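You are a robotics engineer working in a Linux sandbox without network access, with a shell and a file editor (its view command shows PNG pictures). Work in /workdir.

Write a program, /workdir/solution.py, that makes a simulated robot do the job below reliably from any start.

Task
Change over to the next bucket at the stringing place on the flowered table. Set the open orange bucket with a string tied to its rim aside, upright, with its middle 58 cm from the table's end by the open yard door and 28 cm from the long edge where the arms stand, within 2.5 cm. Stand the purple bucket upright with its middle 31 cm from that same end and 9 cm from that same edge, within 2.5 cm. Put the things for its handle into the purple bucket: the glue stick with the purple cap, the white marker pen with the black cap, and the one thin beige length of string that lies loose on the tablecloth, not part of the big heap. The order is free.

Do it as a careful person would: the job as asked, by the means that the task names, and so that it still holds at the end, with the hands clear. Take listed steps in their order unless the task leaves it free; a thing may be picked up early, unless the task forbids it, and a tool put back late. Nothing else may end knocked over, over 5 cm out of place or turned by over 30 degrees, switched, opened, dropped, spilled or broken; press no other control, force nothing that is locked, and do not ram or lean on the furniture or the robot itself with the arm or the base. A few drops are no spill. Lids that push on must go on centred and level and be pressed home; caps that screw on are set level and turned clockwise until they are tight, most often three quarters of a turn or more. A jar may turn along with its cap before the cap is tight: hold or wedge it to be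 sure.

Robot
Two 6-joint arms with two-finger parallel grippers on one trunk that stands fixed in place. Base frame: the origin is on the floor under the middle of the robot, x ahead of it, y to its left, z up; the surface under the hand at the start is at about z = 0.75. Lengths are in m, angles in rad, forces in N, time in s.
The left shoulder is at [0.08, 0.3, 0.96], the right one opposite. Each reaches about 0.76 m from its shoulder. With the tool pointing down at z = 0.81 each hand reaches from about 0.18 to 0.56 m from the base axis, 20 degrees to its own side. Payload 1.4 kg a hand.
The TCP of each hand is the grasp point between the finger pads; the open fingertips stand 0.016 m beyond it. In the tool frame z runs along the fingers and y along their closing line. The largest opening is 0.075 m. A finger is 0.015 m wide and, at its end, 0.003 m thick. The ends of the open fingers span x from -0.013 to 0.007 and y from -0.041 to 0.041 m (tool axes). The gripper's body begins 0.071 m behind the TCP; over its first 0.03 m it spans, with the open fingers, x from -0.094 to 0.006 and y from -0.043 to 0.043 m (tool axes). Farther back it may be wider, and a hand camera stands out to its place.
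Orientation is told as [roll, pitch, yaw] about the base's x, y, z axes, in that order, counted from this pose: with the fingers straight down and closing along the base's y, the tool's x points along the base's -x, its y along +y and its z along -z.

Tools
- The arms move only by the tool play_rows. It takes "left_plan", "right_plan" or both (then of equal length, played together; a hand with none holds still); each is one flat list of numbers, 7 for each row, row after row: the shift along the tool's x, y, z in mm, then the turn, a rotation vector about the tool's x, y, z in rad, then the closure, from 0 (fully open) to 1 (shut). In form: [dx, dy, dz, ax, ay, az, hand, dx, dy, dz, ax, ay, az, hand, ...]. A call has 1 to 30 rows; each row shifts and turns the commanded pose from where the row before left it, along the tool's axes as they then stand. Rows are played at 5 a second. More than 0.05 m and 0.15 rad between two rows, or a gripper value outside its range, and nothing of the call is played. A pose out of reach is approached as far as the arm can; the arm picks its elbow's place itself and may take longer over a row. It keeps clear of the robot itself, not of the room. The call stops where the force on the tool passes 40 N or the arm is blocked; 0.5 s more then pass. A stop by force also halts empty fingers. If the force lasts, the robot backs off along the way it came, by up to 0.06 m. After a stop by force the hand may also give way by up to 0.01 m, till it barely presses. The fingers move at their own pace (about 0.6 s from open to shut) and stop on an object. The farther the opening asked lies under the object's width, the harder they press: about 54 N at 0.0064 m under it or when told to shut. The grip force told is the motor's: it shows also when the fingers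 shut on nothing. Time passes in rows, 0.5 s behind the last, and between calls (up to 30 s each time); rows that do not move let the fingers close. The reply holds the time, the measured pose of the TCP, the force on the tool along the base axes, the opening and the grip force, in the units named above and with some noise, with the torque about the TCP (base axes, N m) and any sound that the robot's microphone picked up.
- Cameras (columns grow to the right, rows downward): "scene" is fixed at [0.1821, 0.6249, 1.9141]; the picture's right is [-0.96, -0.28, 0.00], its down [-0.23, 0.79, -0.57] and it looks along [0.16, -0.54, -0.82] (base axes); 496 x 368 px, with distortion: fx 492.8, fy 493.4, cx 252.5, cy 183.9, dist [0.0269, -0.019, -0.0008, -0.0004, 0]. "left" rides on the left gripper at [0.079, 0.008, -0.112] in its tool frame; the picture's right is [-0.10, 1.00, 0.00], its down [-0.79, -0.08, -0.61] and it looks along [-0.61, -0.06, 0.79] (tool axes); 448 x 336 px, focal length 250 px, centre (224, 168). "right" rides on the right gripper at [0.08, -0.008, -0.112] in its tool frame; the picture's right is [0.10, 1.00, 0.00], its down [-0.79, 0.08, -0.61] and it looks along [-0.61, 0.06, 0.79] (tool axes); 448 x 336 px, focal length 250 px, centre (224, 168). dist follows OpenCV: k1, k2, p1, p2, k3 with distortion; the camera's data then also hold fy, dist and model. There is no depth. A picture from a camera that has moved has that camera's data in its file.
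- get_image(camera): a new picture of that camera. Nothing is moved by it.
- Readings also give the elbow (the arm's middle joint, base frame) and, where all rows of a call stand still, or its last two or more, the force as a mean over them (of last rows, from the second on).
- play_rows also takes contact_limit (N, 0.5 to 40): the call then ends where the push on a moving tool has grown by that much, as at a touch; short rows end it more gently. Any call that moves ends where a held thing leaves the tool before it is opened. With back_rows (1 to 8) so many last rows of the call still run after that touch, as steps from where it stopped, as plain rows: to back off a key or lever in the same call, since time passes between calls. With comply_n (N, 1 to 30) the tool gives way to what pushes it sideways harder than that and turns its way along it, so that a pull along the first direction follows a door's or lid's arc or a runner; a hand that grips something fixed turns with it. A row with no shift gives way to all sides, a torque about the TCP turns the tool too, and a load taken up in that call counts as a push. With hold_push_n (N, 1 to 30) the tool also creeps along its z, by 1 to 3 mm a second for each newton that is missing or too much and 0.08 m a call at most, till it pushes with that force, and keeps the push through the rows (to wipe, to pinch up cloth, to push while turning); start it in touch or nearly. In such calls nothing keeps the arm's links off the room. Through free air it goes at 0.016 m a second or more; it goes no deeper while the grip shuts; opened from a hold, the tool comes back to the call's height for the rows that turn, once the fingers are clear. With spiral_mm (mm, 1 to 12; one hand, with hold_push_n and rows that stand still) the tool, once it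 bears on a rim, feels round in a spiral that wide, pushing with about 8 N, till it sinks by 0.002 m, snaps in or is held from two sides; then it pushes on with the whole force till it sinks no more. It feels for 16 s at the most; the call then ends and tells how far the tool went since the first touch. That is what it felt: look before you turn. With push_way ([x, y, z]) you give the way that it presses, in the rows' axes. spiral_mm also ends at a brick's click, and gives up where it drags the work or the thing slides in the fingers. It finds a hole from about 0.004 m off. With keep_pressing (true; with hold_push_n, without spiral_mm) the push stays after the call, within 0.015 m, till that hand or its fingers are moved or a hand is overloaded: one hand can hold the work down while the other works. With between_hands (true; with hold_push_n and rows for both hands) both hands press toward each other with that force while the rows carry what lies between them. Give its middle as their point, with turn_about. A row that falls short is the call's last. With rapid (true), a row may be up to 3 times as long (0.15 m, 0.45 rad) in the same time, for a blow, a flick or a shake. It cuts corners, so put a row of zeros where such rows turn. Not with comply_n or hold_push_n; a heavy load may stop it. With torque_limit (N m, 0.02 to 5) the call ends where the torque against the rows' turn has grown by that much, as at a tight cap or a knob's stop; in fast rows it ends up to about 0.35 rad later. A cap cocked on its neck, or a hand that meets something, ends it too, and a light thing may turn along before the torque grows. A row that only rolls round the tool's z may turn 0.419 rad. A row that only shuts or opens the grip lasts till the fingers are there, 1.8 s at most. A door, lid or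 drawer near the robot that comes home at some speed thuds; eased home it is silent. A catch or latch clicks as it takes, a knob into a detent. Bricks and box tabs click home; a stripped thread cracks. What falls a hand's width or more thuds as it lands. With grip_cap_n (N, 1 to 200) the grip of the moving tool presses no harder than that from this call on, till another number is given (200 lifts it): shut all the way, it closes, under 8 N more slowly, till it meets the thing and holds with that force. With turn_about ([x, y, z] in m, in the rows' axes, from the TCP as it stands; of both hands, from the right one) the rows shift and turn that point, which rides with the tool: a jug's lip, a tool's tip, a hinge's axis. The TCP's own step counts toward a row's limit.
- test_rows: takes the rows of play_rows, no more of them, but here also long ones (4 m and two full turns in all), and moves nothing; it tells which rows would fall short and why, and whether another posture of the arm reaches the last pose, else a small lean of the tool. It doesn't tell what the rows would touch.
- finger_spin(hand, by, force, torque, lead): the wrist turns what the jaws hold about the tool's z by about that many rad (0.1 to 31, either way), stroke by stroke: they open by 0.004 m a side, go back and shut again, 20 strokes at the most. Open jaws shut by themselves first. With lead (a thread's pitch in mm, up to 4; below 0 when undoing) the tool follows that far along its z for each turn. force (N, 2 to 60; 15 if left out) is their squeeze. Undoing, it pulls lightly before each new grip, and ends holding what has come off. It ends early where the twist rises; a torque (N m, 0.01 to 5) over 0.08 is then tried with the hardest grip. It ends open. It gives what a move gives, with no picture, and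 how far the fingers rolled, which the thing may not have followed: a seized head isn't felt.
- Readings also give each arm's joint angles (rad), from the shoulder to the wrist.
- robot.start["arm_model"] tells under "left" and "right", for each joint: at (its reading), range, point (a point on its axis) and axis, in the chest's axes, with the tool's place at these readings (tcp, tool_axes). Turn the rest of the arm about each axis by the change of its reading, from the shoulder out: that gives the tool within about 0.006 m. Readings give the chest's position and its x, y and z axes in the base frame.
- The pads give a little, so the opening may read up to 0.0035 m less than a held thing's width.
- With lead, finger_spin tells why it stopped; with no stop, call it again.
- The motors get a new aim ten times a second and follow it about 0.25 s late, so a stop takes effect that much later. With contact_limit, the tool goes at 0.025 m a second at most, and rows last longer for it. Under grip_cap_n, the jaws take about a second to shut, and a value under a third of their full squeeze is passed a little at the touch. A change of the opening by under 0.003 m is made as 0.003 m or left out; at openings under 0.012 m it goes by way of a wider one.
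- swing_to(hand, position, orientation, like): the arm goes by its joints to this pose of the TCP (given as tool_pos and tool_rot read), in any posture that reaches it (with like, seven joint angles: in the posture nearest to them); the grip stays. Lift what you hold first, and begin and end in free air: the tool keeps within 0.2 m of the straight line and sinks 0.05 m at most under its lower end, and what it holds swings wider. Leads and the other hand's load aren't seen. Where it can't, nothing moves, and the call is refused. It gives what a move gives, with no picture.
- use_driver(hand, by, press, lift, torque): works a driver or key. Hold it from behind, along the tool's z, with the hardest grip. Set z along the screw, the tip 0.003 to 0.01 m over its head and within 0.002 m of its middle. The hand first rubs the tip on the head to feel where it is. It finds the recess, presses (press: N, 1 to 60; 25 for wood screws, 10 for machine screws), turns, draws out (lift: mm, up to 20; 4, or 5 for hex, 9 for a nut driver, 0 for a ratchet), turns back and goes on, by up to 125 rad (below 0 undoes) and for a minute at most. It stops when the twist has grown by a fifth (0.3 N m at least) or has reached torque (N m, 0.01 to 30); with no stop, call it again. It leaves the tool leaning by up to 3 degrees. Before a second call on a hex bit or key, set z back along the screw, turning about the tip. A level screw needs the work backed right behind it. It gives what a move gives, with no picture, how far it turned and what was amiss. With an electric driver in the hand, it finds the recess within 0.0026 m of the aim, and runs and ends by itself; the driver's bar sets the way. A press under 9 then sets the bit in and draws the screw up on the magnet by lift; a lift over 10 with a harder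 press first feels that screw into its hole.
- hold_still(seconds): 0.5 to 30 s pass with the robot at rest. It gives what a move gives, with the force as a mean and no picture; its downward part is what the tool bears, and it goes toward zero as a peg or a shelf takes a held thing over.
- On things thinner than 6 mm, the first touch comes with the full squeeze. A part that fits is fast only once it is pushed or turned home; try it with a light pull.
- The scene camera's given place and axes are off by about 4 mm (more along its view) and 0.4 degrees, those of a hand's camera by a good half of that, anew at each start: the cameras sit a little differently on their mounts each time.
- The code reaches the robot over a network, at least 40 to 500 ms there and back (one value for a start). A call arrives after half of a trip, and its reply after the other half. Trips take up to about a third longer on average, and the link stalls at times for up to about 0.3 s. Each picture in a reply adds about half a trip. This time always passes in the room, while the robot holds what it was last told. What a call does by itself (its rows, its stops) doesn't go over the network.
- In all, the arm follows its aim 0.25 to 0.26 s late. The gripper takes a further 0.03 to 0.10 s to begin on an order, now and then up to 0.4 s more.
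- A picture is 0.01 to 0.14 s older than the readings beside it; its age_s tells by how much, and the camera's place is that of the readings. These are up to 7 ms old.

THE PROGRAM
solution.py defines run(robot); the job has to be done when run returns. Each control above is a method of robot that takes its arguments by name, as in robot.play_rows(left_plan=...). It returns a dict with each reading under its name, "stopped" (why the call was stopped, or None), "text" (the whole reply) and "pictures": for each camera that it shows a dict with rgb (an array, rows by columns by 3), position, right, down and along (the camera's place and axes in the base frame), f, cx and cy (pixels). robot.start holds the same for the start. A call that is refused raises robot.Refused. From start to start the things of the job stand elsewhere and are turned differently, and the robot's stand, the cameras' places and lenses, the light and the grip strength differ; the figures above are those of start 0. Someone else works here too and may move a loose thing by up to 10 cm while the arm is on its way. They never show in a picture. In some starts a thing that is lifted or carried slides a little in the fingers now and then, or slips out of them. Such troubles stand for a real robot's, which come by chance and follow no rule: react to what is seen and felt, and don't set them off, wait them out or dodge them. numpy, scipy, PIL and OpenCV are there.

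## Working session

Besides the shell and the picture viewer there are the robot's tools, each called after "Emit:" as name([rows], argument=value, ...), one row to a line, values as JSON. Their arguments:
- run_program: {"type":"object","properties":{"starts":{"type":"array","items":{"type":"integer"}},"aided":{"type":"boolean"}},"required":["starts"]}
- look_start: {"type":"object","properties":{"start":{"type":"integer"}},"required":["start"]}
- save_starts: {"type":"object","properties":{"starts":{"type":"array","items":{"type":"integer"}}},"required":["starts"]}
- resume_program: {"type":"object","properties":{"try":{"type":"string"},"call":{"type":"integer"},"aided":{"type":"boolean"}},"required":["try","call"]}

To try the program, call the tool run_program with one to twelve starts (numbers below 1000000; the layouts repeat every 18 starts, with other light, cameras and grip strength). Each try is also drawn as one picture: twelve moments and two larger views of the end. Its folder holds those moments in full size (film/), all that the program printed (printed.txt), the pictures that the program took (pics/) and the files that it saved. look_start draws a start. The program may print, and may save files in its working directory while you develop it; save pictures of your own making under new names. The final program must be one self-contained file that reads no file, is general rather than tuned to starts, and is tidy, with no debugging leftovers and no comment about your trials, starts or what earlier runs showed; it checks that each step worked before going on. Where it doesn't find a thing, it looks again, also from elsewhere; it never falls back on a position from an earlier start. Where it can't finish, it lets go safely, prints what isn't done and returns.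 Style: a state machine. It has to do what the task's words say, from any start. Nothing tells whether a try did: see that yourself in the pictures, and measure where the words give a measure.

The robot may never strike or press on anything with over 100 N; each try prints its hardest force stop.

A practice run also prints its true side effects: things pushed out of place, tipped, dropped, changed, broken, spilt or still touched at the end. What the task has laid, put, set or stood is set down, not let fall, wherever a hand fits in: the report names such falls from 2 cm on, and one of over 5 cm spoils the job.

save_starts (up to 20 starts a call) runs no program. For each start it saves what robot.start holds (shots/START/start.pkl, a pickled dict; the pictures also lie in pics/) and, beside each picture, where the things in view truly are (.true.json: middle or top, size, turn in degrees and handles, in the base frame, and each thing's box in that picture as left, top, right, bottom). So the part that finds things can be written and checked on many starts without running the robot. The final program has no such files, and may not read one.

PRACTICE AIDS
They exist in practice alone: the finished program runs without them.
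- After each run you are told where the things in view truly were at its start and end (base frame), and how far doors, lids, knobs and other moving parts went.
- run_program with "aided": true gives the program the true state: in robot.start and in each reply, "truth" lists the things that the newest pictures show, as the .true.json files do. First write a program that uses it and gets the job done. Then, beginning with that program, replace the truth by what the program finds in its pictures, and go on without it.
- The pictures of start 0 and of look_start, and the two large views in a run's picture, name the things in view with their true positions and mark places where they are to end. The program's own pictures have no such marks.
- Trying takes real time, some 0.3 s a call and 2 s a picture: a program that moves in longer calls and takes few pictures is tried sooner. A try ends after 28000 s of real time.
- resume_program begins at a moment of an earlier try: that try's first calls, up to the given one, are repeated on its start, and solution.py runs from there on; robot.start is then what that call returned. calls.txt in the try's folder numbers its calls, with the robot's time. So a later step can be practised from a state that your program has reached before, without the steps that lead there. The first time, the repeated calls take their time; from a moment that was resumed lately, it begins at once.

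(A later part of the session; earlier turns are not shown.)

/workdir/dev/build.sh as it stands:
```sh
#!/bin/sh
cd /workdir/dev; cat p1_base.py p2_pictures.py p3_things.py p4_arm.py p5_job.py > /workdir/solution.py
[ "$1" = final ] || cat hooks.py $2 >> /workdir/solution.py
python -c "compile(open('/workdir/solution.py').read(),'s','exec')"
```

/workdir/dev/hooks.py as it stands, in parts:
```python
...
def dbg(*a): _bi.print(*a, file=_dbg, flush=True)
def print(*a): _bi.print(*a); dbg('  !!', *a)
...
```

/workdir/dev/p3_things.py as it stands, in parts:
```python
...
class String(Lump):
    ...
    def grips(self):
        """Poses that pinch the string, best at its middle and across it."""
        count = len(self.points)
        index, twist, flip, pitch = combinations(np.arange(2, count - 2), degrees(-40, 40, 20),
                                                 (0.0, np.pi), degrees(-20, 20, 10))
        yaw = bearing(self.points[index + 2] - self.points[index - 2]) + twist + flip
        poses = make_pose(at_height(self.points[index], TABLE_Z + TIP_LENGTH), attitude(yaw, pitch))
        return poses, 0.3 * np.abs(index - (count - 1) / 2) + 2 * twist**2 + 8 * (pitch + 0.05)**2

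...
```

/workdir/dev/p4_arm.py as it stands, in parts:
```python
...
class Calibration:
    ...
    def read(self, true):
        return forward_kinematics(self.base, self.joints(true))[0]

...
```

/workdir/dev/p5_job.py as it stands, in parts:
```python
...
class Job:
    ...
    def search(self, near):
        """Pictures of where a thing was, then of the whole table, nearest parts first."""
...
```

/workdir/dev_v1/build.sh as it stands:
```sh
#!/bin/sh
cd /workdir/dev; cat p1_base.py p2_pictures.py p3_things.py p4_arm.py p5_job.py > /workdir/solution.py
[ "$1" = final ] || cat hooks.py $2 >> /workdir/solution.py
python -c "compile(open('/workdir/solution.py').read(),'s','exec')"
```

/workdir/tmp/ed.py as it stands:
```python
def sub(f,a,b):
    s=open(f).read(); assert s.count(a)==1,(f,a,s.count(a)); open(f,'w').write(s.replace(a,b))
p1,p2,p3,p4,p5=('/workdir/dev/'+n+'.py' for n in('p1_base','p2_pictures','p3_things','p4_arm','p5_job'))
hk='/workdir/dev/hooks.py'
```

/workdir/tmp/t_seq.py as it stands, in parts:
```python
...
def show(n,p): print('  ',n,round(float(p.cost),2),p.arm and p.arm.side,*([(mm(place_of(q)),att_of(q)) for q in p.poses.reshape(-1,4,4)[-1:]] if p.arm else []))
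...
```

View /workdir/runs/013_start4/film.png

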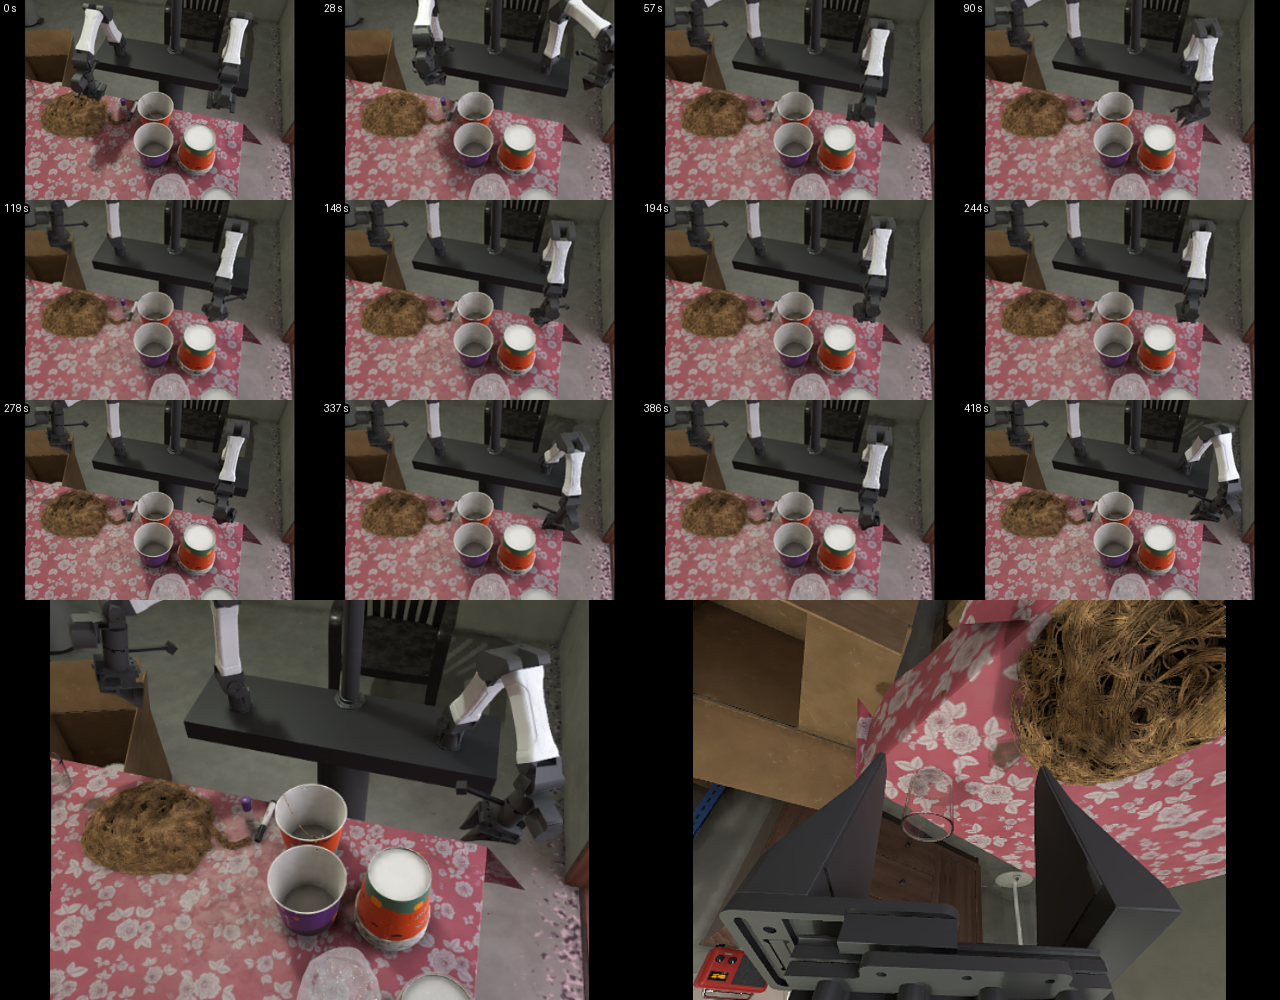

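```bash
cd /workdir; grep "pic\|at \[" runs/013_start4/dbg.txt | sed 's/O\[[^ ]* P\[[^ ]* G\[[^ ]* M\[[^ ]*//' | cut -c1-100 | sed -n 20,56p; ls runs/013_start4/pics | tail -5
```

```text
   at [344, 313, 871] [-54.3, -0.5, -0.4] err [-1, -4, -2] [-0.1, 1.0, 2.1] ('new', [0, -2, 0], 0.1)
   sees |   feel -1 at [342, 327, 765] 19/2.2 9/1.1 5/1.8 1/1.7 -1/6.2 -1/9.1
  pic 9 left  S[378,329,751]tNone
   at [341, 326, 872] [-50.3, 19.8, -0.9] err [-1, -5, -2] [-0.9, 1.5, 1.9] ('new', [0, -1, 0], 0.1)
   sees |   feel -1 at [341, 326, 765] 18/2.4 8/3.0 4/2.8 0/1.4 -1/6.4
  pic 10 left  S[382,327,751]tNone
   at [342, 326, 873] [126.5, -20.0, 0.7] err [3, -2, -2] [-1.1, 1.3, 2.1] ('new', [0, 1, 0], 0.1)
   sees |   feel -1 at [378, 298, 765] 19/1.8 9/1.5 5/0.9 1/1.5 -1/4.0 -1/7.1
  pic 11 left  S[397,315,751]tNone
   at [378, 299, 871] [-19.5, 9.1, -0.2] err [-1, -4, -2] [-0.6, 1.0, 2.2] ('new', [0, 0, 0], 0.0)
   sees |   feel -2 at [357, 311, 764] 20/1.1 9/2.9 4/1.7 1/2.7 -2/4.7 -2/7.8
  pic 12 left  S[405,319,751]tNone
   at [355, 309, 871] [120.5, -10.0, 0.9] err [2, -2, -2] [-0.6, 1.2, 2.2] ('new', [0, 0, 0], 0.0)
   sees |   feel -3 at [358, 330, 763] 20/0.1 8/2.7 4/1.8 0/1.7 -2/4.4 -3/7.7
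  pic 13 left 
   at [357, 330, 873] [-25.4, -0.8, -0.3] err [0, -5, -1] [-0.3, 0.7, 2.2] ('new', [0, -1, 0], 0.1)
   sees |   feel -1 at [359, 311, 765] 19/1.0 8/2.4 4/1.9 -1/1.7 -1/5.6
  pic 14 left 
   at [355, 313, 873] [70.6, 19.6, 1.2] err [2, -2, -2] [-0.4, 0.2, 2.1] ('new', [0, 1, 0], 0.2)
   sees |   feel -2 at [354, 345, 764] 19/1.8 8/2.3 5/1.0 0/2.2 -1/4.3 -2/8.1
  pic 15 left 
   at [354, 345, 874] [108.2, -20.3, 0.6] err [4, -2, -1] [-0.9, 1.3, 2.1] ('new', [1, 0, 0], 0.2)
   sees |   feel -2 at [360, 319, 764] 20/1.8 8/1.2 4/1.8 -1/1.5 -2/5.3
  pic 16 left 
   at [358, 319, 872] [83.8, 9.9, 1.2] err [2, -2, -2] [-0.4, 0.4, 2.2] ('new', [-1, 0, 0], 0.1)
   sees |   feel -2 at [354, 342, 764] 19/1.6 8/1.8 4/2.3 0/2.8 -2/4.8 -2/6.2
  pic 17 left 
   at [354, 342, 872] [90.0, -10.6, 0.8] err [4, -2, -1] [-0.5, 0.9, 2.2] ('new', [1, 0, 0], 0.1)
   sees |   feel -3 at [362, 334, 763] 19/1.3 8/1.4 4/2.5 0/0.9 -3/4.8 -3/7.6
  pic 18 left 
   at [360, 335, 871] [89.0, -0.5, 1.0] err [3, -2, -2] [-0.5, 0.7, 2.2] ('new', [-1, 0, 0], 0.1)
   sees |   feel -2 at [362, 339, 764] 19/1.6 8/1.8 4/1.6 1/1.8 -2/5.2 -2/6.3
  pic 19 left 
   at [359, 339, 871] [88.1, 20.0, 1.1] err [2, -2, -3] [-0.4, 0.0, 2.0] ('new', [0, 0, 0], 0.1)
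   sees |   feel -2 at [362, 366, 764] 20/0.9 8/2.8 3/1.8 0/1.7 -2/3.6
  pic 20 left 
   at [363, 365, 871] [99.3, -20.6, 0.9] err [4, -2, -1] [-0.8, 1.1, 2.1] ('new', [1, 0, 0], 0.1)
354_left.png
355_scene.json
355_scene.png
359_left.json
359_left.png
```

```bash
cd /workdir && ls runs/013_start4/pics | grep left.png | tail -12 | tr '\n' ' '; python - <<'E'
import glob,cv2,numpy as np
f=sorted(glob.glob('/workdir/runs/013_start4/pics/*left.png'))
ims=[cv2.imread(f[i]) for i in(-15,-7,-1)]
cv2.imwrite('/workdir/tmp/v.png',np.hstack(ims))
E
```

```text
231_left.png 236_left.png 255_left.png 260_left.png 280_left.png 285_left.png 305_left.png 310_left.png 330_left.png 335_left.png 354_left.png 359_left.png 
```

View /workdir/tmp/v.png

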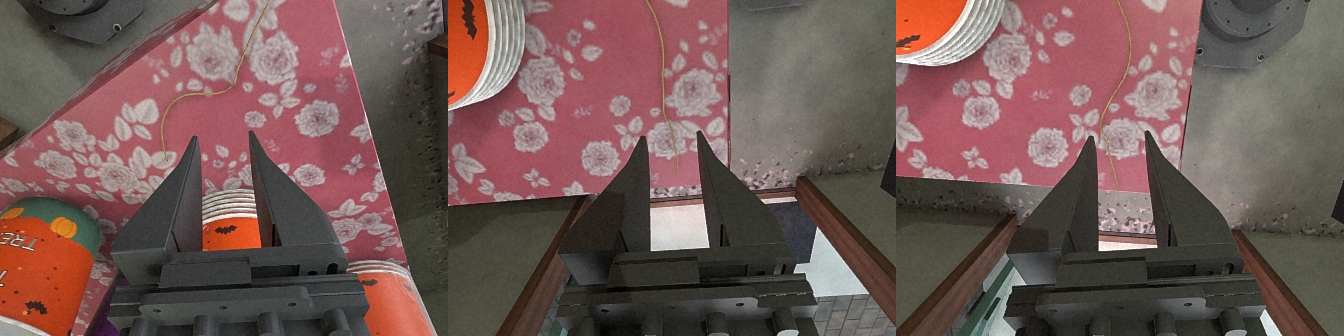

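```bash
cd /workdir && python - <<'E'
exec(open('tmp/ed.py').read())
sub(p3,'''"""Poses that pinch the string, best at its middle and across it."""''','''"""Poses that pinch the string: best at its middle, across it and with the fingertips flat."""''')
sub(p3,"""        return poses, 0.3 * np.abs(index - (count - 1) / 2) + 2 * twist**2 + 8 * (pitch + 0.05)**2""",
"""        return poses, (0.25 * np.abs(index - (count - 1) / 2) + 2 * twist**2 + np.abs(pitch + 0.1)
                       + 3 * (pitch > 0.05))""")
E
sh dev/build.sh
```

```text
(no output)
```

Emit:
run_program(starts=[21,22,23,24,26,27,28,29,31,33,34,35], aided=true)

```text
start 21: the program ran to its end; ended at 553 s after 283 calls; force stops 0; side effects: marker pen was let fall 3 cm into its place; picture: runs/014_start21/film.png
truly, at the start (base frame, m): paper bucket with a string middle [0.315, 0.01, 0.826], turned -66.0 degrees; work table top [0.5, -0.19, 0.75], turned -90.0 degrees; paper bucket middle [0.49, 0.05, 0.825], turned -90.0 degrees; glue stick middle [0.282, -0.235, 0.798], turned 49.0 degrees; marker pen middle [0.27, -0.13, 0.759], turned 0.0 degrees; stray string middle [0.287, 0.321, 0.751]; string offcut middle [0.401, -0.31, 0.791]; bundle string middle [0.355, -0.274, 0.781]; bundle string middle [0.359, -0.271, 0.779]; bundle string middle [0.361, -0.268, 0.779]; bundle string middle [0.351, -0.277, 0.779]; bundle string middle [0.359, -0.266, 0.779]; bundle string middle [0.364, -0.266, 0.777]; bundle string middle [0.351, -0.273, 0.78]; bundle string middle [0.347, -0.283, 0.78]; bundle string middle [0.353, -0.277, 0.778]
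truly, at the end (base frame, m): paper bucket with a string middle [0.48, -0.143, 0.827], turned -115.0 degrees; paper bucket middle [0.295, 0.13, 0.825], turned -70.0 degrees; glue stick middle [0.27, 0.099, 0.807], turned 153.0 degrees; marker pen middle [0.297, 0.13, 0.78], turned -6.0 degrees; stray string middle [0.282, 0.112, 0.76]; string offcut middle [0.262, -0.403, 0.782]; long loose string middle [0.352, -0.414, 0.803]; string heap middle [0.354, -0.412, 0.773]; string offcut middle [0.276, -0.313, 0.766]; tumbler middle [0.29, -0.73, 0.796], turned -90.0 degrees; bundle string middle [0.345, -0.285, 0.78]; string offcut middle [0.401, -0.31, 0.791]; bundle string middle [0.347, -0.285, 0.779]; bundle string middle [0.341, -0.282, 0.778]; bundle string middle [0.347, -0.283, 0.78]; bundle string middle [0.343, -0.277, 0.779]
GRIP_ITEM: the loose string still lies on the table
The job is done.

start 22: the program ran to its end; ended at 409 s after 218 calls; force stops 0; side effects: none; picture: runs/014_start22/film.png
truly, at the start (base frame, m): paper bucket with a string middle [0.415, 0.01, 0.826], turned -66.0 degrees; work table top [0.6, -0.19, 0.75], turned -90.0 degrees; paper bucket middle [0.59, 0.05, 0.825], turned -90.0 degrees; glue stick middle [0.379, -0.171, 0.798], turned -123.0 degrees; marker pen middle [0.37, -0.13, 0.759], turned 0.0 degrees; stray string middle [0.387, 0.321, 0.751]; bundle string middle [0.445, -0.285, 0.78]; bundle string middle [0.441, -0.282, 0.778]; bundle string middle [0.447, -0.283, 0.78]; bundle string middle [0.443, -0.277, 0.779]; bundle string middle [0.447, -0.285, 0.779]; bundle string middle [0.448, -0.276, 0.78]; bundle string middle [0.451, -0.277, 0.779]; bundle string middle [0.451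, -0.273, 0.78]; bundle string middle [0.449, -0.276, 0.777]; string offcut middle [0.376, -0.313, 0.766]
truly, at the end (base frame, m): paper bucket with a string middle [0.578, -0.139, 0.826], turned -90.0 degrees; paper bucket middle [0.392, 0.133, 0.825], turned -93.0 degrees; glue stick middle [0.383, 0.109, 0.807], turned 16.0 degrees; marker pen middle [0.391, 0.132, 0.779], turned 4.0 degrees; stray string middle [0.388, 0.114, 0.759]; string offcut middle [0.362, -0.403, 0.782]; long loose string middle [0.452, -0.414, 0.803]; string heap middle [0.454, -0.412, 0.773]; string offcut middle [0.376, -0.313, 0.766]; tumbler middle [0.39, -0.73, 0.796], turned -90.0 degrees; bundle string middle [0.445, -0.285, 0.78]; bundle string middle [0.441, -0.282, 0.778]; bundle string middle [0.447, -0.285, 0.779]; bundle string middle [0.447, -0.283, 0.78]; bundle string middle [0.443, -0.277, 0.779]; bundle string middle [0.448, -0.276, 0.78]
GRIP_ITEM: the loose string still lies on the table
The job is done.

start 23: the program ran to its end; ended at 657 s after 333 calls; force stops 0; side effects: none; picture: runs/014_start23/film.png
truly, at the start (base frame, m): paper bucket with a string middle [0.365, -0.04, 0.826], turned -66.0 degrees; work table top [0.55, -0.24, 0.75], turned -90.0 degrees; paper bucket middle [0.54, 0.0, 0.825], turned -90.0 degrees; glue stick middle [0.33, -0.251, 0.798], turned -29.0 degrees; marker pen middle [0.32, -0.18, 0.759], turned 0.0 degrees; stray string middle [0.337, 0.271, 0.751]; bundle string middle [0.405, -0.324, 0.781]; bundle string middle [0.401, -0.323, 0.78]; bundle string middle [0.409, -0.316, 0.779]; bundle string middle [0.398, -0.326, 0.78]; bundle string middle [0.411, -0.318, 0.779]; bundle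 string middle [0.409, -0.321, 0.779]; bundle string middle [0.404, -0.322, 0.779]; bundle string middle [0.401, -0.327, 0.779]; bundle string middle [0.393, -0.327, 0.779]; bundle string middle [0.41, -0.317, 0.777]
truly, at the end (base frame, m): paper bucket with a string middle [0.533, -0.184, 0.826], turned -96.0 degrees; paper bucket middle [0.343, 0.086, 0.825], turned -71.0 degrees; glue stick middle [0.311, 0.067, 0.807], turned 50.0 degrees; stray string middle [0.291, 0.078, 0.761]; string offcut middle [0.312, -0.453, 0.782]; long loose string middle [0.402, -0.464, 0.803]; string offcut middle [0.326, -0.363, 0.766]; string heap middle [0.404, -0.462, 0.773]; bundle string middle [0.395, -0.335, 0.78]; bundle string middle [0.391, -0.332, 0.778]; bundle string middle [0.397, -0.335, 0.779]; bundle string middle [0.397, -0.333, 0.78]; bundle string middle [0.393, -0.327, 0.779]; bundle string middle [0.398, -0.326, 0.78]; bundle string middle [0.401, -0.327, 0.779]; bundle string middle [0.401, -0.323, 0.78]
REACH_BUCKET: the orange bucket is not where it was seen
REACH_BUCKET: the orange bucket is not where it was seen
CARRY_ITEM: the right arm was stopped: stopped in row 5 (right hand): the held thing left the tool; the commanded pose is now the measured one
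The job is done.

start 24: the program ran to its end; ended at 458 s after 233 calls; force stops 0; side effects: none; picture: runs/014_start24/film.png
truly, at the start (base frame, m): paper bucket with a string middle [0.387, -0.05, 0.826], turned 102.0 degrees; work table top [0.6, -0.24, 0.75], turned -90.0 degrees; paper bucket middle [0.59, 0.0, 0.825], turned -90.0 degrees; glue stick middle [0.362, -0.227, 0.798], turned 110.0 degrees; marker pen middle [0.37, -0.18, 0.759], turned 0.0 degrees; stray string middle [0.387, 0.271, 0.751]; bundle string middle [0.443, -0.327, 0.779]; bundle string middle [0.448, -0.326, 0.78]; bundle string middle [0.451, -0.323, 0.78]; bundle string middle [0.441, -0.332, 0.778]; bundle string middle [0.445, -0.335, 0.78]; bundle string middle [0.447, -0.333, 0.78]; bundle string middle [0.451, -0.327, 0.779]; bundle string middle [0.455, -0.324, 0.781]; bundle string middle [0.449, -0.326, 0.777]; bundle string middle [0.447, -0.335, 0.779]
truly, at the end (base frame, m): paper bucket with a string middle [0.572, -0.19, 0.826], turned 87.0 degrees; paper bucket middle [0.381, 0.084, 0.825], turned -67.0 degrees; glue stick middle [0.339, 0.094, 0.807], turned 175.0 degrees; marker pen middle [0.378, 0.055, 0.815], turned 71.0 degrees; stray string middle [0.375, 0.065, 0.76]; string offcut middle [0.362, -0.453, 0.782]; long loose string middle [0.452, -0.464, 0.803]; string offcut middle [0.376, -0.363, 0.766]; string heap middle [0.454, -0.462, 0.773]; bundle string middle [0.445, -0.335, 0.78]; bundle string middle [0.441, -0.332, 0.778]; bundle string middle [0.447, -0.335, 0.779]; bundle string middle [0.447, -0.333, 0.78]; bundle string middle [0.443, -0.327, 0.779]; bundle string middle [0.448, -0.326, 0.78]; bundle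 string middle [0.451, -0.327, 0.779]
The job is done.

start 26: the program ran to its end; ended at 455 s after 246 calls; force stops 0; side effects: none; picture: runs/014_start26/film.png
truly, at the start (base frame, m): paper bucket with a string middle [0.346, -0.103, 0.826], turned 177.0 degrees; work table top [0.55, -0.29, 0.75], turned -90.0 degrees; paper bucket middle [0.54, -0.05, 0.825], turned -90.0 degrees; glue stick middle [0.273, -0.318, 0.798], turned 103.0 degrees; marker pen middle [0.32, -0.23, 0.759], turned 0.0 degrees; stray string middle [0.337, 0.221, 0.751]; bundle string middle [0.409, -0.366, 0.779]; bundle string middle [0.411, -0.368, 0.779]; bundle string middle [0.414, -0.366, 0.777]; bundle string middle [0.401, -0.373, 0.78]; bundle string middle [0.41, -0.367, 0.777]; bundle string middle [0.409, -0.371, 0.779]; bundle string middle [0.405, -0.374, 0.781]; string offcut middle [0.411, -0.307, 0.757]; bundle string middle [0.404, -0.372, 0.779]; bundle string middle [0.398, -0.376, 0.78]
truly, at the end (base frame, m): paper bucket with a string middle [0.525, -0.238, 0.826], turned 150.0 degrees; paper bucket middle [0.335, 0.03, 0.825], turned -61.0 degrees; glue stick middle [0.325, -0.003, 0.808], turned 88.0 degrees; marker pen middle [0.336, 0.028, 0.78], turned -24.0 degrees; stray string middle [0.305, 0.006, 0.76]; string offcut middle [0.312, -0.503, 0.782]; long loose string middle [0.402, -0.514, 0.803]; string offcut middle [0.326, -0.413, 0.766]; string heap middle [0.404, -0.512, 0.773]; bundle string middle [0.395, -0.385, 0.78]; bundle string middle [0.391, -0.382, 0.778]; bundle string middle [0.397, -0.385, 0.779]; bundle string middle [0.397, -0.383, 0.78]; bundle string middle [0.393, -0.377, 0.779]; bundle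 string middle [0.398, -0.376, 0.78]; bundle string middle [0.401, -0.377, 0.779]
The job is done.

start 27: the program ran to its end; ended at 369 s after 213 calls; force stops 0; side effects: none; picture: runs/014_start27/film.png
truly, at the start (base frame, m): paper bucket with a string middle [0.365, -0.04, 0.826], turned -66.0 degrees; work table top [0.55, -0.24, 0.75], turned -90.0 degrees; paper bucket middle [0.54, 0.0, 0.825], turned -90.0 degrees; glue stick middle [0.271, -0.281, 0.798], turned 48.0 degrees; marker pen middle [0.32, -0.18, 0.759], turned 0.0 degrees; stray string middle [0.337, 0.271, 0.751]; bundle string middle [0.405, -0.324, 0.781]; bundle string middle [0.401, -0.323, 0.78]; bundle string middle [0.398, -0.326, 0.78]; bundle string middle [0.409, -0.316, 0.779]; bundle string middle [0.411, -0.318, 0.779]; bundle string middle [0.409, -0.321, 0.779]; bundle string middle [0.401, -0.327, 0.779]; bundle string middle [0.404, -0.322, 0.779]; bundle string middle [0.393, -0.327, 0.779]; bundle string middle [0.397, -0.333, 0.78]
truly, at the end (base frame, m): paper bucket with a string middle [0.526, -0.19, 0.826], turned -94.0 degrees; paper bucket middle [0.341, 0.088, 0.825], turned -67.0 degrees; glue stick middle [0.329, 0.052, 0.807], turned -166.0 degrees; marker pen middle [0.342, 0.086, 0.779], turned 0.0 degrees; stray string middle [0.304, 0.095, 0.759]; string offcut middle [0.312, -0.453, 0.782]; long loose string middle [0.402, -0.464, 0.803]; string heap middle [0.404, -0.462, 0.773]; string offcut middle [0.326, -0.363, 0.766]; bundle string middle [0.395, -0.335, 0.78]; bundle string middle [0.391, -0.332, 0.778]; bundle string middle [0.397, -0.335, 0.779]; bundle string middle [0.397, -0.333, 0.78]; bundle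 string middle [0.393, -0.327, 0.779]; bundle string middle [0.398, -0.326, 0.78]; bundle string middle [0.401, -0.327, 0.779]
The job is done.

start 28: the program ran to its end; ended at 522 s after 253 calls; force stops 0; side effects: bucket stack was pushed out of place; bucket stack was pushed out of place; bucket stack was pushed out of place; bucket stack was pushed out of place; bucket stack was pushed out of place; bucket stack was pushed out of place; picture: runs/014_start28/film.png
truly, at the start (base frame, m): paper bucket with a string middle [0.315, 0.01, 0.826], turned -66.0 degrees; work table top [0.5, -0.19, 0.75], turned -90.0 degrees; paper bucket middle [0.49, 0.05, 0.825], turned -90.0 degrees; glue stick middle [0.218, -0.2, 0.798], turned 66.0 degrees; marker pen middle [0.281, -0.129, 0.759], turned 180.0 degrees; stray string middle [0.287, 0.321, 0.751]; string offcut middle [0.401, -0.31, 0.791]; bundle string middle [0.355, -0.274, 0.781]; bundle string middle [0.359, -0.271, 0.779]; bundle string middle [0.361, -0.268, 0.779]; bundle string middle [0.351, -0.277, 0.779]; bundle string middle [0.359, -0.266, 0.779]; bundle string middle [0.351, -0.273, 0.78]; bundle string middle [0.364, -0.266, 0.777]; bundle string middle [0.347, -0.283, 0.78]; bundle string middle [0.353, -0.277, 0.778]
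truly, at the end (base frame, m): paper bucket with a string middle [0.482, -0.137, 0.826], turned -110.0 degrees; work table top [0.5, -0.19, 0.75], turned -90.0 degrees; paper bucket middle [0.287, 0.13, 0.825], turned -68.0 degrees; glue stick middle [0.278, 0.102, 0.807], turned 158.0 degrees; marker pen middle [0.287, 0.131, 0.781], turned 180.0 degrees; stray string middle [0.253, 0.133, 0.759]; string offcut middle [0.262, -0.403, 0.782]; long loose string middle [0.352, -0.414, 0.803]; string heap middle [0.354, -0.412, 0.773]; string offcut middle [0.276, -0.313, 0.766]; tumbler middle [0.29, -0.73, 0.796], turned -90.0 degrees; bundle string middle [0.345, -0.285, 0.78]; string offcut middle [0.401, -0.31, 0.791]; bundle string middle [0.347, -0.285, 0.779]; bundle string middle [0.341, -0.282, 0.778]; bundle string middle [0.347, -0.283, 0.78]
REACH_BUCKET: the orange bucket is not where it was seen
GRIP_BUCKET: the fingers met something above the orange bucket
The job is done.

start 29: the program ran to its end; ended at 435 s after 188 calls; force stops 0; side effects: none; picture: runs/014_start29/film.png
truly, at the start (base frame, m): paper bucket with a string middle [0.415, -0.04, 0.826], turned -66.0 degrees; work table top [0.6, -0.24, 0.75], turned -90.0 degrees; paper bucket middle [0.59, 0.0, 0.825], turned -90.0 degrees; glue stick middle [0.367, -0.235, 0.798], turned -98.0 degrees; marker pen middle [0.37, -0.18, 0.759], turned 0.0 degrees; stray string middle [0.387, 0.271, 0.751]; bundle string middle [0.443, -0.327, 0.779]; bundle string middle [0.448, -0.326, 0.78]; bundle string middle [0.441, -0.332, 0.778]; bundle string middle [0.445, -0.335, 0.78]; bundle string middle [0.451, -0.323, 0.78]; bundle string middle [0.447, -0.333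, 0.78]; bundle string middle [0.451, -0.327, 0.779]; bundle string middle [0.455, -0.324, 0.781]; bundle string middle [0.447, -0.335, 0.779]; bundle string middle [0.449, -0.326, 0.777]
truly, at the end (base frame, m): paper bucket with a string middle [0.581, -0.186, 0.826], turned -90.0 degrees; paper bucket middle [0.389, 0.083, 0.825], turned -72.0 degrees; glue stick middle [0.368, 0.093, 0.807], turned -49.0 degrees; marker pen middle [0.391, 0.049, 0.818], turned 70.0 degrees; stray string middle [0.358, 0.076, 0.759]; string offcut middle [0.362, -0.453, 0.782]; long loose string middle [0.452, -0.464, 0.803]; string offcut middle [0.376, -0.363, 0.766]; string heap middle [0.454, -0.462, 0.773]; bundle string middle [0.445, -0.335, 0.78]; bundle string middle [0.441, -0.332, 0.778]; bundle string middle [0.447, -0.335, 0.779]; bundle string middle [0.447, -0.333, 0.78]; bundle string middle [0.443, -0.327, 0.779]; bundle string middle [0.448, -0.326, 0.78]; bundle string middle [0.451, -0.327, 0.779]
The job is done.

start 31: the program ran to its end; ended at 376 s after 216 calls; force stops 0; side effects: none; picture: runs/014_start31/film.png
truly, at the start (base frame, m): paper bucket with a string middle [0.365, 0.01, 0.826], turned -66.0 degrees; paper bucket middle [0.54, 0.05, 0.825], turned -90.0 degrees; glue stick middle [0.262, -0.205, 0.798], turned 159.0 degrees; marker pen middle [0.32, -0.13, 0.759], turned 0.0 degrees; stray string middle [0.337, 0.321, 0.751]; bundle string middle [0.395, -0.285, 0.78]; bundle string middle [0.397, -0.283, 0.78]; bundle string middle [0.397, -0.285, 0.779]; bundle string middle [0.398, -0.276, 0.78]; bundle string middle [0.405, -0.274, 0.781]; bundle string middle [0.401, -0.277, 0.779]; bundle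 string middle [0.393, -0.277, 0.779]; bundle string middle [0.401, -0.273, 0.78]; string offcut middle [0.451, -0.31, 0.791]; bundle string middle [0.391, -0.282, 0.778]; bundle string middle [0.403, -0.277, 0.778]
truly, at the end (base frame, m): paper bucket with a string middle [0.528, -0.149, 0.826], turned -115.0 degrees; paper bucket middle [0.342, 0.122, 0.825], turned -97.0 degrees; glue stick middle [0.326, 0.091, 0.807], turned -85.0 degrees; marker pen middle [0.343, 0.121, 0.78], turned 3.0 degrees; stray string middle [0.362, 0.124, 0.759]; string offcut middle [0.312, -0.403, 0.782]; long loose string middle [0.402, -0.414, 0.803]; string heap middle [0.404, -0.412, 0.773]; string offcut middle [0.326, -0.313, 0.766]; tumbler middle [0.34, -0.73, 0.796], turned -90.0 degrees; bundle string middle [0.395, -0.285, 0.78]; bundle string middle [0.391, -0.282, 0.778]; bundle string middle [0.397, -0.285, 0.779]; bundle string middle [0.397, -0.283, 0.78]; bundle string middle [0.393, -0.277, 0.779]; bundle string middle [0.398, -0.276, 0.78]
The job is done.

start 33: the program ran to its end; ended at 481 s after 232 calls; force stops 0; side effects: none; picture: runs/014_start33/film.png
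truly, at the start (base frame, m): paper bucket with a string middle [0.365, -0.04, 0.826], turned -66.0 degrees; work table top [0.55, -0.24, 0.75], turned -90.0 degrees; paper bucket middle [0.54, 0.0, 0.825], turned -90.0 degrees; glue stick middle [0.282, -0.258, 0.798], turned 45.0 degrees; marker pen middle [0.32, -0.18, 0.759], turned 0.0 degrees; stray string middle [0.337, 0.271, 0.751]; bundle string middle [0.405, -0.324, 0.781]; bundle string middle [0.401, -0.323, 0.78]; bundle string middle [0.398, -0.326, 0.78]; bundle string middle [0.409, -0.316, 0.779]; bundle string middle [0.411, -0.318, 0.779]; bundle string middle [0.409, -0.321, 0.779]; bundle string middle [0.401, -0.327, 0.779]; bundle string middle [0.404, -0.322, 0.779]; bundle string middle [0.393, -0.327, 0.779]; bundle string middle [0.397, -0.333, 0.78]
truly, at the end (base frame, m): paper bucket with a string middle [0.531, -0.195, 0.826], turned -96.0 degrees; work table top [0.55, -0.24, 0.75], turned -90.0 degrees; paper bucket middle [0.345, 0.078, 0.825], turned -69.0 degrees; glue stick middle [0.314, 0.051, 0.807], turned 113.0 degrees; marker pen middle [0.346, 0.078, 0.782], turned -18.0 degrees; stray string middle [0.314, 0.084, 0.761]; string offcut middle [0.312, -0.453, 0.782]; long loose string middle [0.402, -0.464, 0.803]; string heap middle [0.404, -0.462, 0.773]; string offcut middle [0.326, -0.363, 0.766]; bundle string middle [0.395, -0.335, 0.78]; bundle string middle [0.391, -0.332, 0.778]; bundle string middle [0.397, -0.335, 0.779]; bundle string middle [0.397, -0.333, 0.78]; bundle string middle [0.393, -0.327, 0.779]; bundle string middle [0.398, -0.326, 0.78]
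REACH_ITEM: the glue stick is not where it was seen
The job is done.

start 34: the program ran to its end; ended at 595 s after 325 calls; force stops 0; side effects: marker pen was let fall 2 cm into its place; picture: runs/014_start34/film.png
truly, at the start (base frame, m): paper bucket with a string middle [0.415, -0.09, 0.826], turned -66.0 degrees; work table top [0.6, -0.29, 0.75], turned -90.0 degrees; paper bucket middle [0.59, -0.05, 0.825], turned -90.0 degrees; glue stick middle [0.359, -0.276, 0.798], turned -110.0 degrees; marker pen middle [0.37, -0.23, 0.759], turned 0.0 degrees; stray string middle [0.387, 0.221, 0.751]; bundle string middle [0.443, -0.377, 0.779]; bundle string middle [0.451, -0.373, 0.78]; bundle string middle [0.448, -0.376, 0.78]; bundle string middle [0.459, -0.366, 0.779]; string offcut middle [0.443, -0.326, 0.755]; bundle string middle [0.455, -0.374, 0.781]; bundle string middle [0.454, -0.372, 0.779]; bundle string middle [0.461, -0.368, 0.779]; bundle string middle [0.451, -0.377, 0.779]; bundle string middle [0.441, -0.382, 0.778]
truly, at the end (base frame, m): paper bucket with a string middle [0.579, -0.24, 0.826], turned -92.0 degrees; paper bucket middle [0.389, 0.03, 0.825], turned -74.0 degrees; glue stick middle [0.365, 0.005, 0.807], turned -22.0 degrees; stray string middle [0.41, 0.045, 0.759]; string offcut middle [0.362, -0.503, 0.782]; string offcut middle [0.376, -0.413, 0.766]; long loose string middle [0.452, -0.514, 0.803]; string heap middle [0.454, -0.512, 0.773]; bundle string middle [0.445, -0.385, 0.78]; bundle string middle [0.441, -0.382, 0.778]; bundle string middle [0.447, -0.383, 0.78]; bundle string middle [0.447, -0.385, 0.779]; bundle string middle [0.443, -0.377, 0.779]; bundle string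 middle [0.448, -0.376, 0.78]; bundle string middle [0.451, -0.377, 0.779]; bundle string middle [0.451, -0.373, 0.78]
CARRY_ITEM: the marker pen can not be set into the bucket as it is held
REACH_ITEM: the glue stick is not where it was seen
REACH_ITEM: the glue stick is not where it was seen
GRIP_ITEM: the glue stick is not between the fingers
The job is done.

start 35: the program ran to its end; ended at 592 s after 254 calls; force stops 0; side effects: bucket purple is still touched; picture: runs/014_start35/film.png
truly, at the start (base frame, m): paper bucket with a string middle [0.415, -0.04, 0.826], turned -66.0 degrees; work table top [0.6, -0.24, 0.75], turned -90.0 degrees; paper bucket middle [0.59, 0.0, 0.825], turned -90.0 degrees; glue stick middle [0.368, -0.291, 0.798], turned 14.0 degrees; marker pen middle [0.37, -0.18, 0.759], turned 0.0 degrees; stray string middle [0.387, 0.271, 0.751]; bundle string middle [0.443, -0.327, 0.779]; bundle string middle [0.448, -0.326, 0.78]; bundle string middle [0.451, -0.323, 0.78]; bundle string middle [0.441, -0.332, 0.778]; bundle string middle [0.445, -0.335, 0.78]; bundle string middle [0.447, -0.333, 0.78]; bundle string middle [0.451, -0.327, 0.779]; bundle string middle [0.455, -0.324, 0.781]; bundle string middle [0.449, -0.326, 0.777]; bundle string middle [0.447, -0.335, 0.779]
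truly, at the end (base frame, m): paper bucket with a string middle [0.578, -0.19, 0.826], turned -91.0 degrees; paper bucket middle [0.267, -0.06, 0.817], turned -109.0 degrees; glue stick middle [0.259, -0.052, 0.755], turned -21.0 degrees; marker pen middle [0.279, -0.058, 0.777], turned 50.0 degrees; string offcut middle [0.362, -0.453, 0.782]; long loose string middle [0.452, -0.464, 0.803]; string offcut middle [0.376, -0.363, 0.766]; string heap middle [0.454, -0.462, 0.773]; bundle string middle [0.445, -0.335, 0.78]; bundle string middle [0.441, -0.332, 0.778]; bundle string middle [0.447, -0.335, 0.779]; bundle string middle [0.447, -0.333, 0.78]; bundle string middle [0.443, -0.327, 0.779]; bundle string middle [0.448, -0.326, 0.78]; bundle string middle [0.451, -0.327, 0.779]; bundle string middle [0.451, -0.323, 0.78]
REACH_BUCKET: the purple bucket is not seen standing on the table
Not done: the purple bucket is not at its place.
```

```bash
cd /workdir; cat > tmp/show.sh <<'E'
#!/bin/sh
# show.sh RUN PATTERN N width [skip]  -- truths are printed only when changed
python - "$@" <<'P'
import sys,re
a=sys.argv[1:]; L=open(f'/workdir/runs/{a[0]}/dbg.txt').read().replace('tNone','').replace(', ',',').replace(',750]',']').split('\n')
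last={}; out=[]
for l in L:
    if 'pic ' in l:
        def f(m):
            k,v=m.group(1),m.group(2); same=last.get(k)==v; last[k]=v; return '' if same else m.group(0)
        l=re.sub(r' ([OPSGM])(\[[-\d,]+\](?:t\d+)?)',f,l)
    l=re.sub(r" err \[.*?\] \[.*?\]",'',l).replace("('new',",'(').replace('   sees ','=').replace('.0,',',').replace('.0]',']')
    l=re.sub(r' cpu [\d.]+','',l); l=re.sub(r' +',' ',l)
    if l.startswith(' at ') and out: out[-1]+=l
    elif not l.startswith('CHOOSE'): out.append(l)
idx=[i for i,l in enumerate(out) if re.search(a[1],l)]; i=idx[int(a[4]) if len(a)>4 else 0]
for l in out[i:i+int(a[2])]: print(l[:int(a[3]) if len(a)>3 else 200])
P
E
sh tmp/show.sh 014_start28 SURVEY 62 210
```

```text
SURVEY t 0.0
 pic 0 scene O[315,10,826]t0 P[490,50,825]t0 G[218,-200,798]t0 M[281,-129,759]t0 S[287,321,751]
=op| pic 1 right at [384,-324,995] [61.1,0.4,-2.3] ([5,6,1],3.8)
=| pic 2 right at [389,-134,997] [-69.7,0.6,0.2] ([1,-2,1],0.4)
=| pic 3 left at [429,221,995] [25,3.5,-2.4] NOREG
 pic 4 left at [374,213,993] [86.3,0.3,0.5] ([2,4,-1],1.6)
=o| corner [204,447] 0.2 stacks [] heap 50
 O[490,256] P[498,57] S[284,311] M[289,-122,759] G[225,-191,798]
REACH_BUCKET orange bucket t 45.2
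 pic 5 left at [412,236,952] [95.5,-19.9,-11] ([3,3,3],0.7)
=o| pic 6 left at [404,235,947] [99.3,-0.6,-11.5] ([0,0,0],0.1)
=o| pic 7 left at [412,251,955] [98,-19.3,-12.1] ([0,0,0],0.1)
=o| pic 8 left at [404,237,947] [99.4,-0.2,-11.7] ([0,1,0],0.1)
=o| pic 9 left at [412,250,953] [98,-19.1,-12] ([0,0,0],0.1)
=o| O[480,256] P[498,57] S[284,311] M[289,-122,759] G[225,-191,798]
 plan 1.72 left ([412,251,890],[97.8,-19.6,-11.7]) ([581,163,890],[89.4,-19.6,-11.7])
 !! REACH_BUCKET: the orange bucket is not where it was seen
RECOVER orange bucket t 77.7
 pic 10 scene
=po| pic 11 left at [471,283,991] [104.8,-14.5,-0.6] ([0,0,1],0.2)
=o| O[475,252] P[498,57] S[284,311] M[289,-122,759] G[225,-191,798]
REACH_BUCKET orange bucket t 90.9
 pic 12 left at [400,232,947] [98.5,-0.2,-11.6] ([0,1,0],0.1)
=o| pic 13 left at [412,251,953] [98.5,-19.3,-11.7] ([0,0,0],0.0)
=o| pic 14 left at [407,238,947] [99.7,-0.1,-12.2] ([0,1,0],0.1)
=o| pic 15 left at [413,250,954] [97.9,-19.2,-11.9] ([0,0,0],0.0)
=o| O[481,257] P[498,57] S[284,311] M[289,-122,759] G[225,-191,798]
 plan 1.7 left ([401,235,890],[95.2,-19.6,-11.7]) ([579,165,890],[89.6,-19.6,-11.7])
GRIP_BUCKET orange bucket t 109.5
 feel 42 at [433,212,932] 53/14.9 51/18.2 47/23.2 43/22.7 42/24.3
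 gap 0.0459
 !! GRIP_BUCKET: the fingers met something above the orange bucket
RECOVER orange bucket t 121.6
 pic 16 scene
=po| pic 17 left at [293,21,987] [-164.4,-14.4,-0.5] ([1,2,-4],0.8)
=o| O[320,18] P[498,56] S[284,311] M[289,-122,759] G[225,-191,798]
REACH_BUCKET orange bucket t 146.7
 pic 18 right at [261,-42,950] [-39.4,-0.1,11.4] ([0,-1,0],0.1)
=op| O[323,16] P[496,55] S[284,311] M[289,-122,759] G[225,-191,798]
 plan 0.09 right ([264,-41,887],[-39.7,-0,11]) ([482,-218,887],[-80.2,-0,11])
GRIP_BUCKET orange bucket t 168.4
 feel -4 at [266,-39,883] 42/2.5 31/1.7 18/1.7 9/2.6 5/2.8 0/1.3 -4/1.4
 gap 0.0036
CARRY_BUCKET orange bucket t 185.0
 gap 0.0036
SET_BUCKET_DOWN orange bucket t 192.6
 feel -1 at [484,-218,886] 17/0.8 9/1.5 5/2.3 1/0.8 -1/2.3 -1/4.0
 pic 19 right O[567,-234,826]t0 at [480,-217,937] [-79.7,-0.3,9.9] ([0,1,-1],0.3)
=o| O[573,-225] P[496,55] S[284,311] M[289,-122,759] G[225,-191,798]
REACH_BUCKET purple bucket t 204.5
 pic 20 right at [427,8,951] [-50.9,-0.3,11.4] ([-1,0,0],0.0)
=p| O[573,-225] P[498,57] S[284,311] M[289,-122,759] G[225,-191,798]
 plan 0.1 right ([429,12,887],[-50.8,-0,11]) ([249,70,887],[-28.3,-0,11])
GRIP_BUCKET purple bucket t 209.2
 feel -4 at [430,14,883] 42/0.6 31/1.9 18/2.3 8/2.7 3/0.0 -1/2.0 -4/1.7
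 gap 0.0032
CARRY_BUCKET purple bucket t 225.1
 gap 0.0032
SET_BUCKET_DOWN purple bucket t 231.7
 feel 0 at [249,72,887] 19/1.9 9/1.7 6/2.2 1/2.4 0/3.6
 pic 21 right P[287,130,825]t0 at [248,67,941] [-28.3,-0.1,10.1] ([0,-1,0],0.1)
=p| O[573,-225] P[296,138] S[284,311] M[289,-122,759] G[225,-191,798]
```

View /workdir/runs/014_start28/film.png

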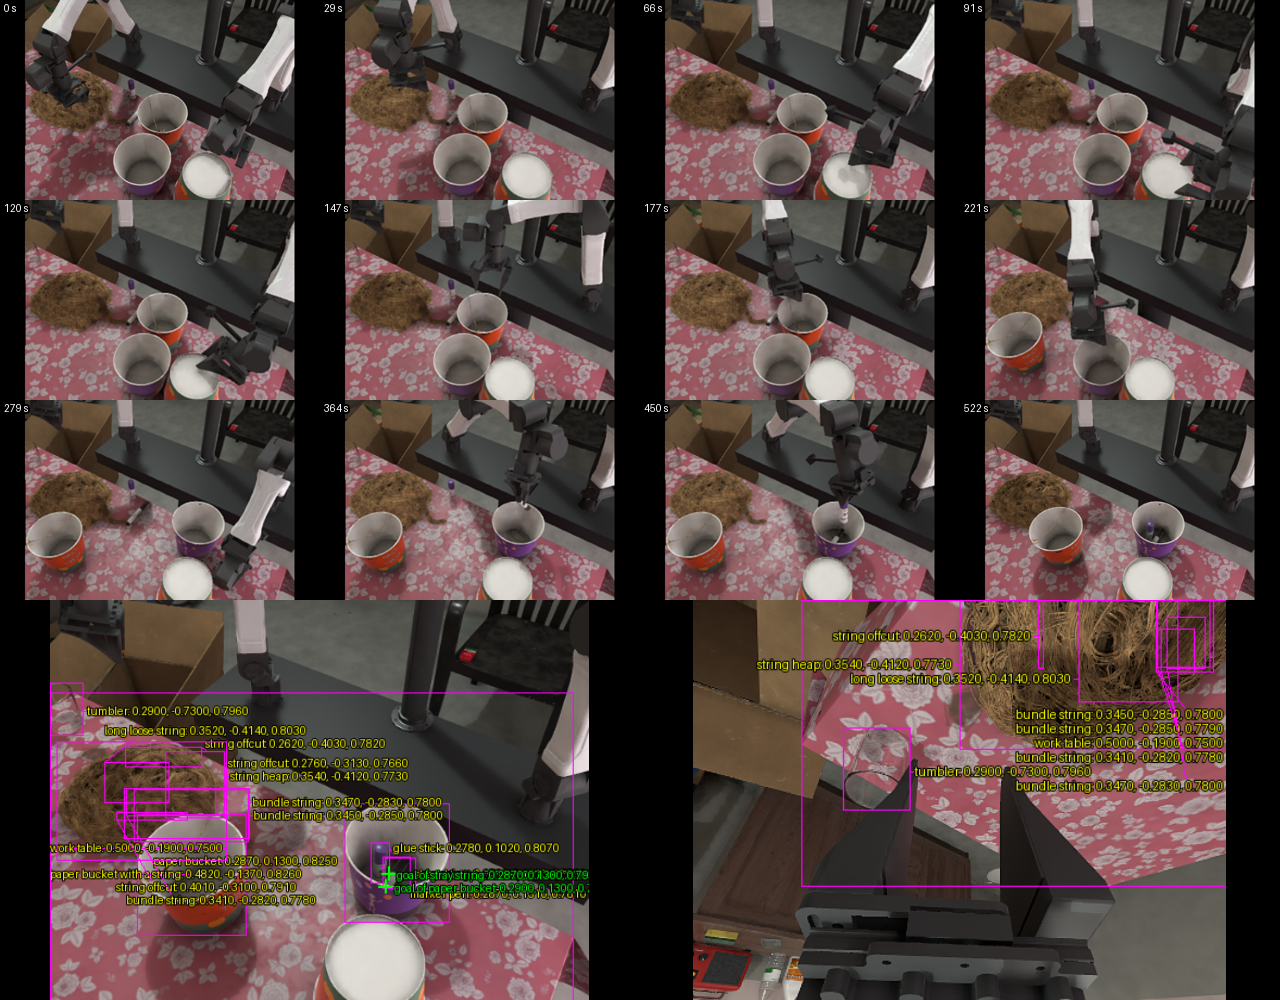

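```bash
cd /workdir && sh tmp/show.sh 014_start35 "REACH_BUCKET purple" 24 210; echo ...; sh tmp/show.sh 014_start35 "STOW_ITEM glue" 26 210
```

```text
REACH_BUCKET purple bucket t 98.8
 pic 7 left at [498,17,950] [75.2,-0.4,-11.4] ([-2,1,-1],0.2)
=p| O[570,-183] P[582,4] S[426,253] M[364,-173,759] G[364,-286,798]
 plan 1.07 left ([501,16,887],[75.5,-0,-11]) ([317,42,887],[64.6,-0,-11])
GRIP_BUCKET purple bucket t 111.8
 feel -4 at [500,16,883] 45/1.7 31/1.0 16/0.4 8/-0.1 8/2.2 3/2.5 0/0.7 -4/1.0
 gap 0.0032
CARRY_BUCKET purple bucket t 126.7
 gap 0.0032
SET_BUCKET_DOWN purple bucket t 131.9
 feel 2 at [319,39,889] 17/1.5 9/2.3 5/1.2 3/3.0 2/5.6
 pic 8 left P[400,8,825]t0 at [316,44,941] [64.5,0.4,-10.3] ([0,1,0],0.0)
=p| O[570,-183] P[392,10] S[426,253] M[364,-173,759] G[364,-286,798]
FIND_ITEM loose string t 142.2
 pic 9 left at [426,280,954] [105,-14.8,-0.5] ([0,-1,1],0.1)
=| O[570,-183] P[392,10] S[399,252] M[364,-173,759] G[364,-286,798]
REACH_ITEM loose string t 148.0
 pic 10 left at [341,276,865] [-45.2,-0,-0.4] ([1,-1,0],0.1)
=| O[570,-183] P[392,10] S[399,252] M[364,-173,759] G[364,-286,798]
 plan 2.17 left ([341,277,766],[-45.7,-0,0])
GRIP_ITEM loose string t 165.4
 feel -2 at [341,277,764] 24/2.2 13/2.4 8/1.8 5/2.9 0/1.7 -2/4.2 -2/7.9
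 press 7.3 -> 10.7 friction 2.4 [341,277,763]
 pic 11 left S[350,268,885] at [340,277,952] [-45.6,-0.8,-0.4] ([1,-1,0],0.2)
...
STOW_ITEM glue stick t 379.2
 feel -1 at [368,42,843] 26/0.1 18/1.8 9/1.5 2/0.5 0/1.2 -1/3.8
CHECK_ITEM glue stick t 395.5
 pic 22 right G[373,32,808]t5 at [391,-15,926] [-74.5,-14.7,-0.4] NOREG
=p|CHOOSE glue stick t 400.5
REACH_BUCKET purple bucket t 400.5
 pic 23 right P[374,-15,825]t0 G[347,7,808]t7 M[379,-19,782]t14 S[382,34,760] at [332,-35,921] [-47.1,-0.3,11.2] ([0,-1,1],0.1)
=p| pic 24 right P[359,-26,825]t0 G[332,-3,808]t7 M[363,-31,782]t14 S[367,22,760] at [306,-58,921] [-46.7,0,11.7] ([0,0,0],0.1)
=p| pic 25 right P[343,-41,825]t0 G[320,-14,808]t7 M[347,-45,782]t13 S[357,7,761] at [290,-71,920] [-46.9,-0.3,11.5] ([1,0,0],0.1)
=p| pic 26 right P[330,-55,825]t0 G[309,-26,808]t7 M[334,-59,781]t14 S[346,-7,761] at [277,-84,921] [-47.2,-0.1,12] NOREG
=p| pic 27 right P[275,-61,821]t28 G[264,-55,768]t84 M[299,-65,785]t16 S[316,-10,770] at [262,-101,919] [-47.4,-0.2,11.7] NOREG
=| pic 28 right P[267,-60,817]t24 G[260,-52,755]t96 M[279,-57,777]t91 S[305,-8,764] at [324,-84,964] [-74.1,-14.9,0.7] ([0,0,-1],0.2)
=| pic 29 right M[279,-57,777]t92 S[305,-8,763] at [275,-90,980] [29.4,14.4,0] ([0,0,0],0.1)
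=| pic 30 scene
=o| pic 31 right at [306,-66,976] [29.9,5.6,0.3] ([1,1,-1],0.1)
=| pic 32 right at [347,-160,953] [135,-14.7,0] ([-1,1,0],0.1)
=| pic 33 right at [437,-112,961] [45.5,15.4,-0.6] ([0,0,-1],0.1)
=o| pic 34 left M[279,-57,777]t93 at [371,162,982] [89.8,-14.4,-0.6] ([1,1,1],0.2)
=| pic 35 right M[279,-57,777]t94 S[304,-8,763] at [317,-195,980] [0.4,24.8,0.2] ([0,0,0],0.1)
=o| pic 36 right at [423,-42,982] [59.4,25.2,-0.5] ([1,-1,-1],0.2)
=| pic 37 right M[279,-58,777]t95 at [366,-317,953] [105,-14.2,-0.7] ([1,3,1],0.2)
=| pic 38 right G[259,-52,755]t96 at [487,-89,984] [15,25.6,-0.3] ([0,-1,-1],0.2)
=o| pic 39 right at [412,-294,960] [-29.4,15.2,0.6] ([0,1,1],0.2)
=o| pic 40 left P[267,-60,817]t23 M[279,-58,777]t96 at [359,322,984] [119.6,-14.4,-1] ([0,0,0],0.1)
=| pic 41 right at [507,-292,983] [29.6,25.6,0] ([0,0,-1],0.1)
=o| pic 42 left M[279,-58,777]t97 at [498,227,1010] [-29.1,24.6,-0] ([0,-1,0],0.1)
```

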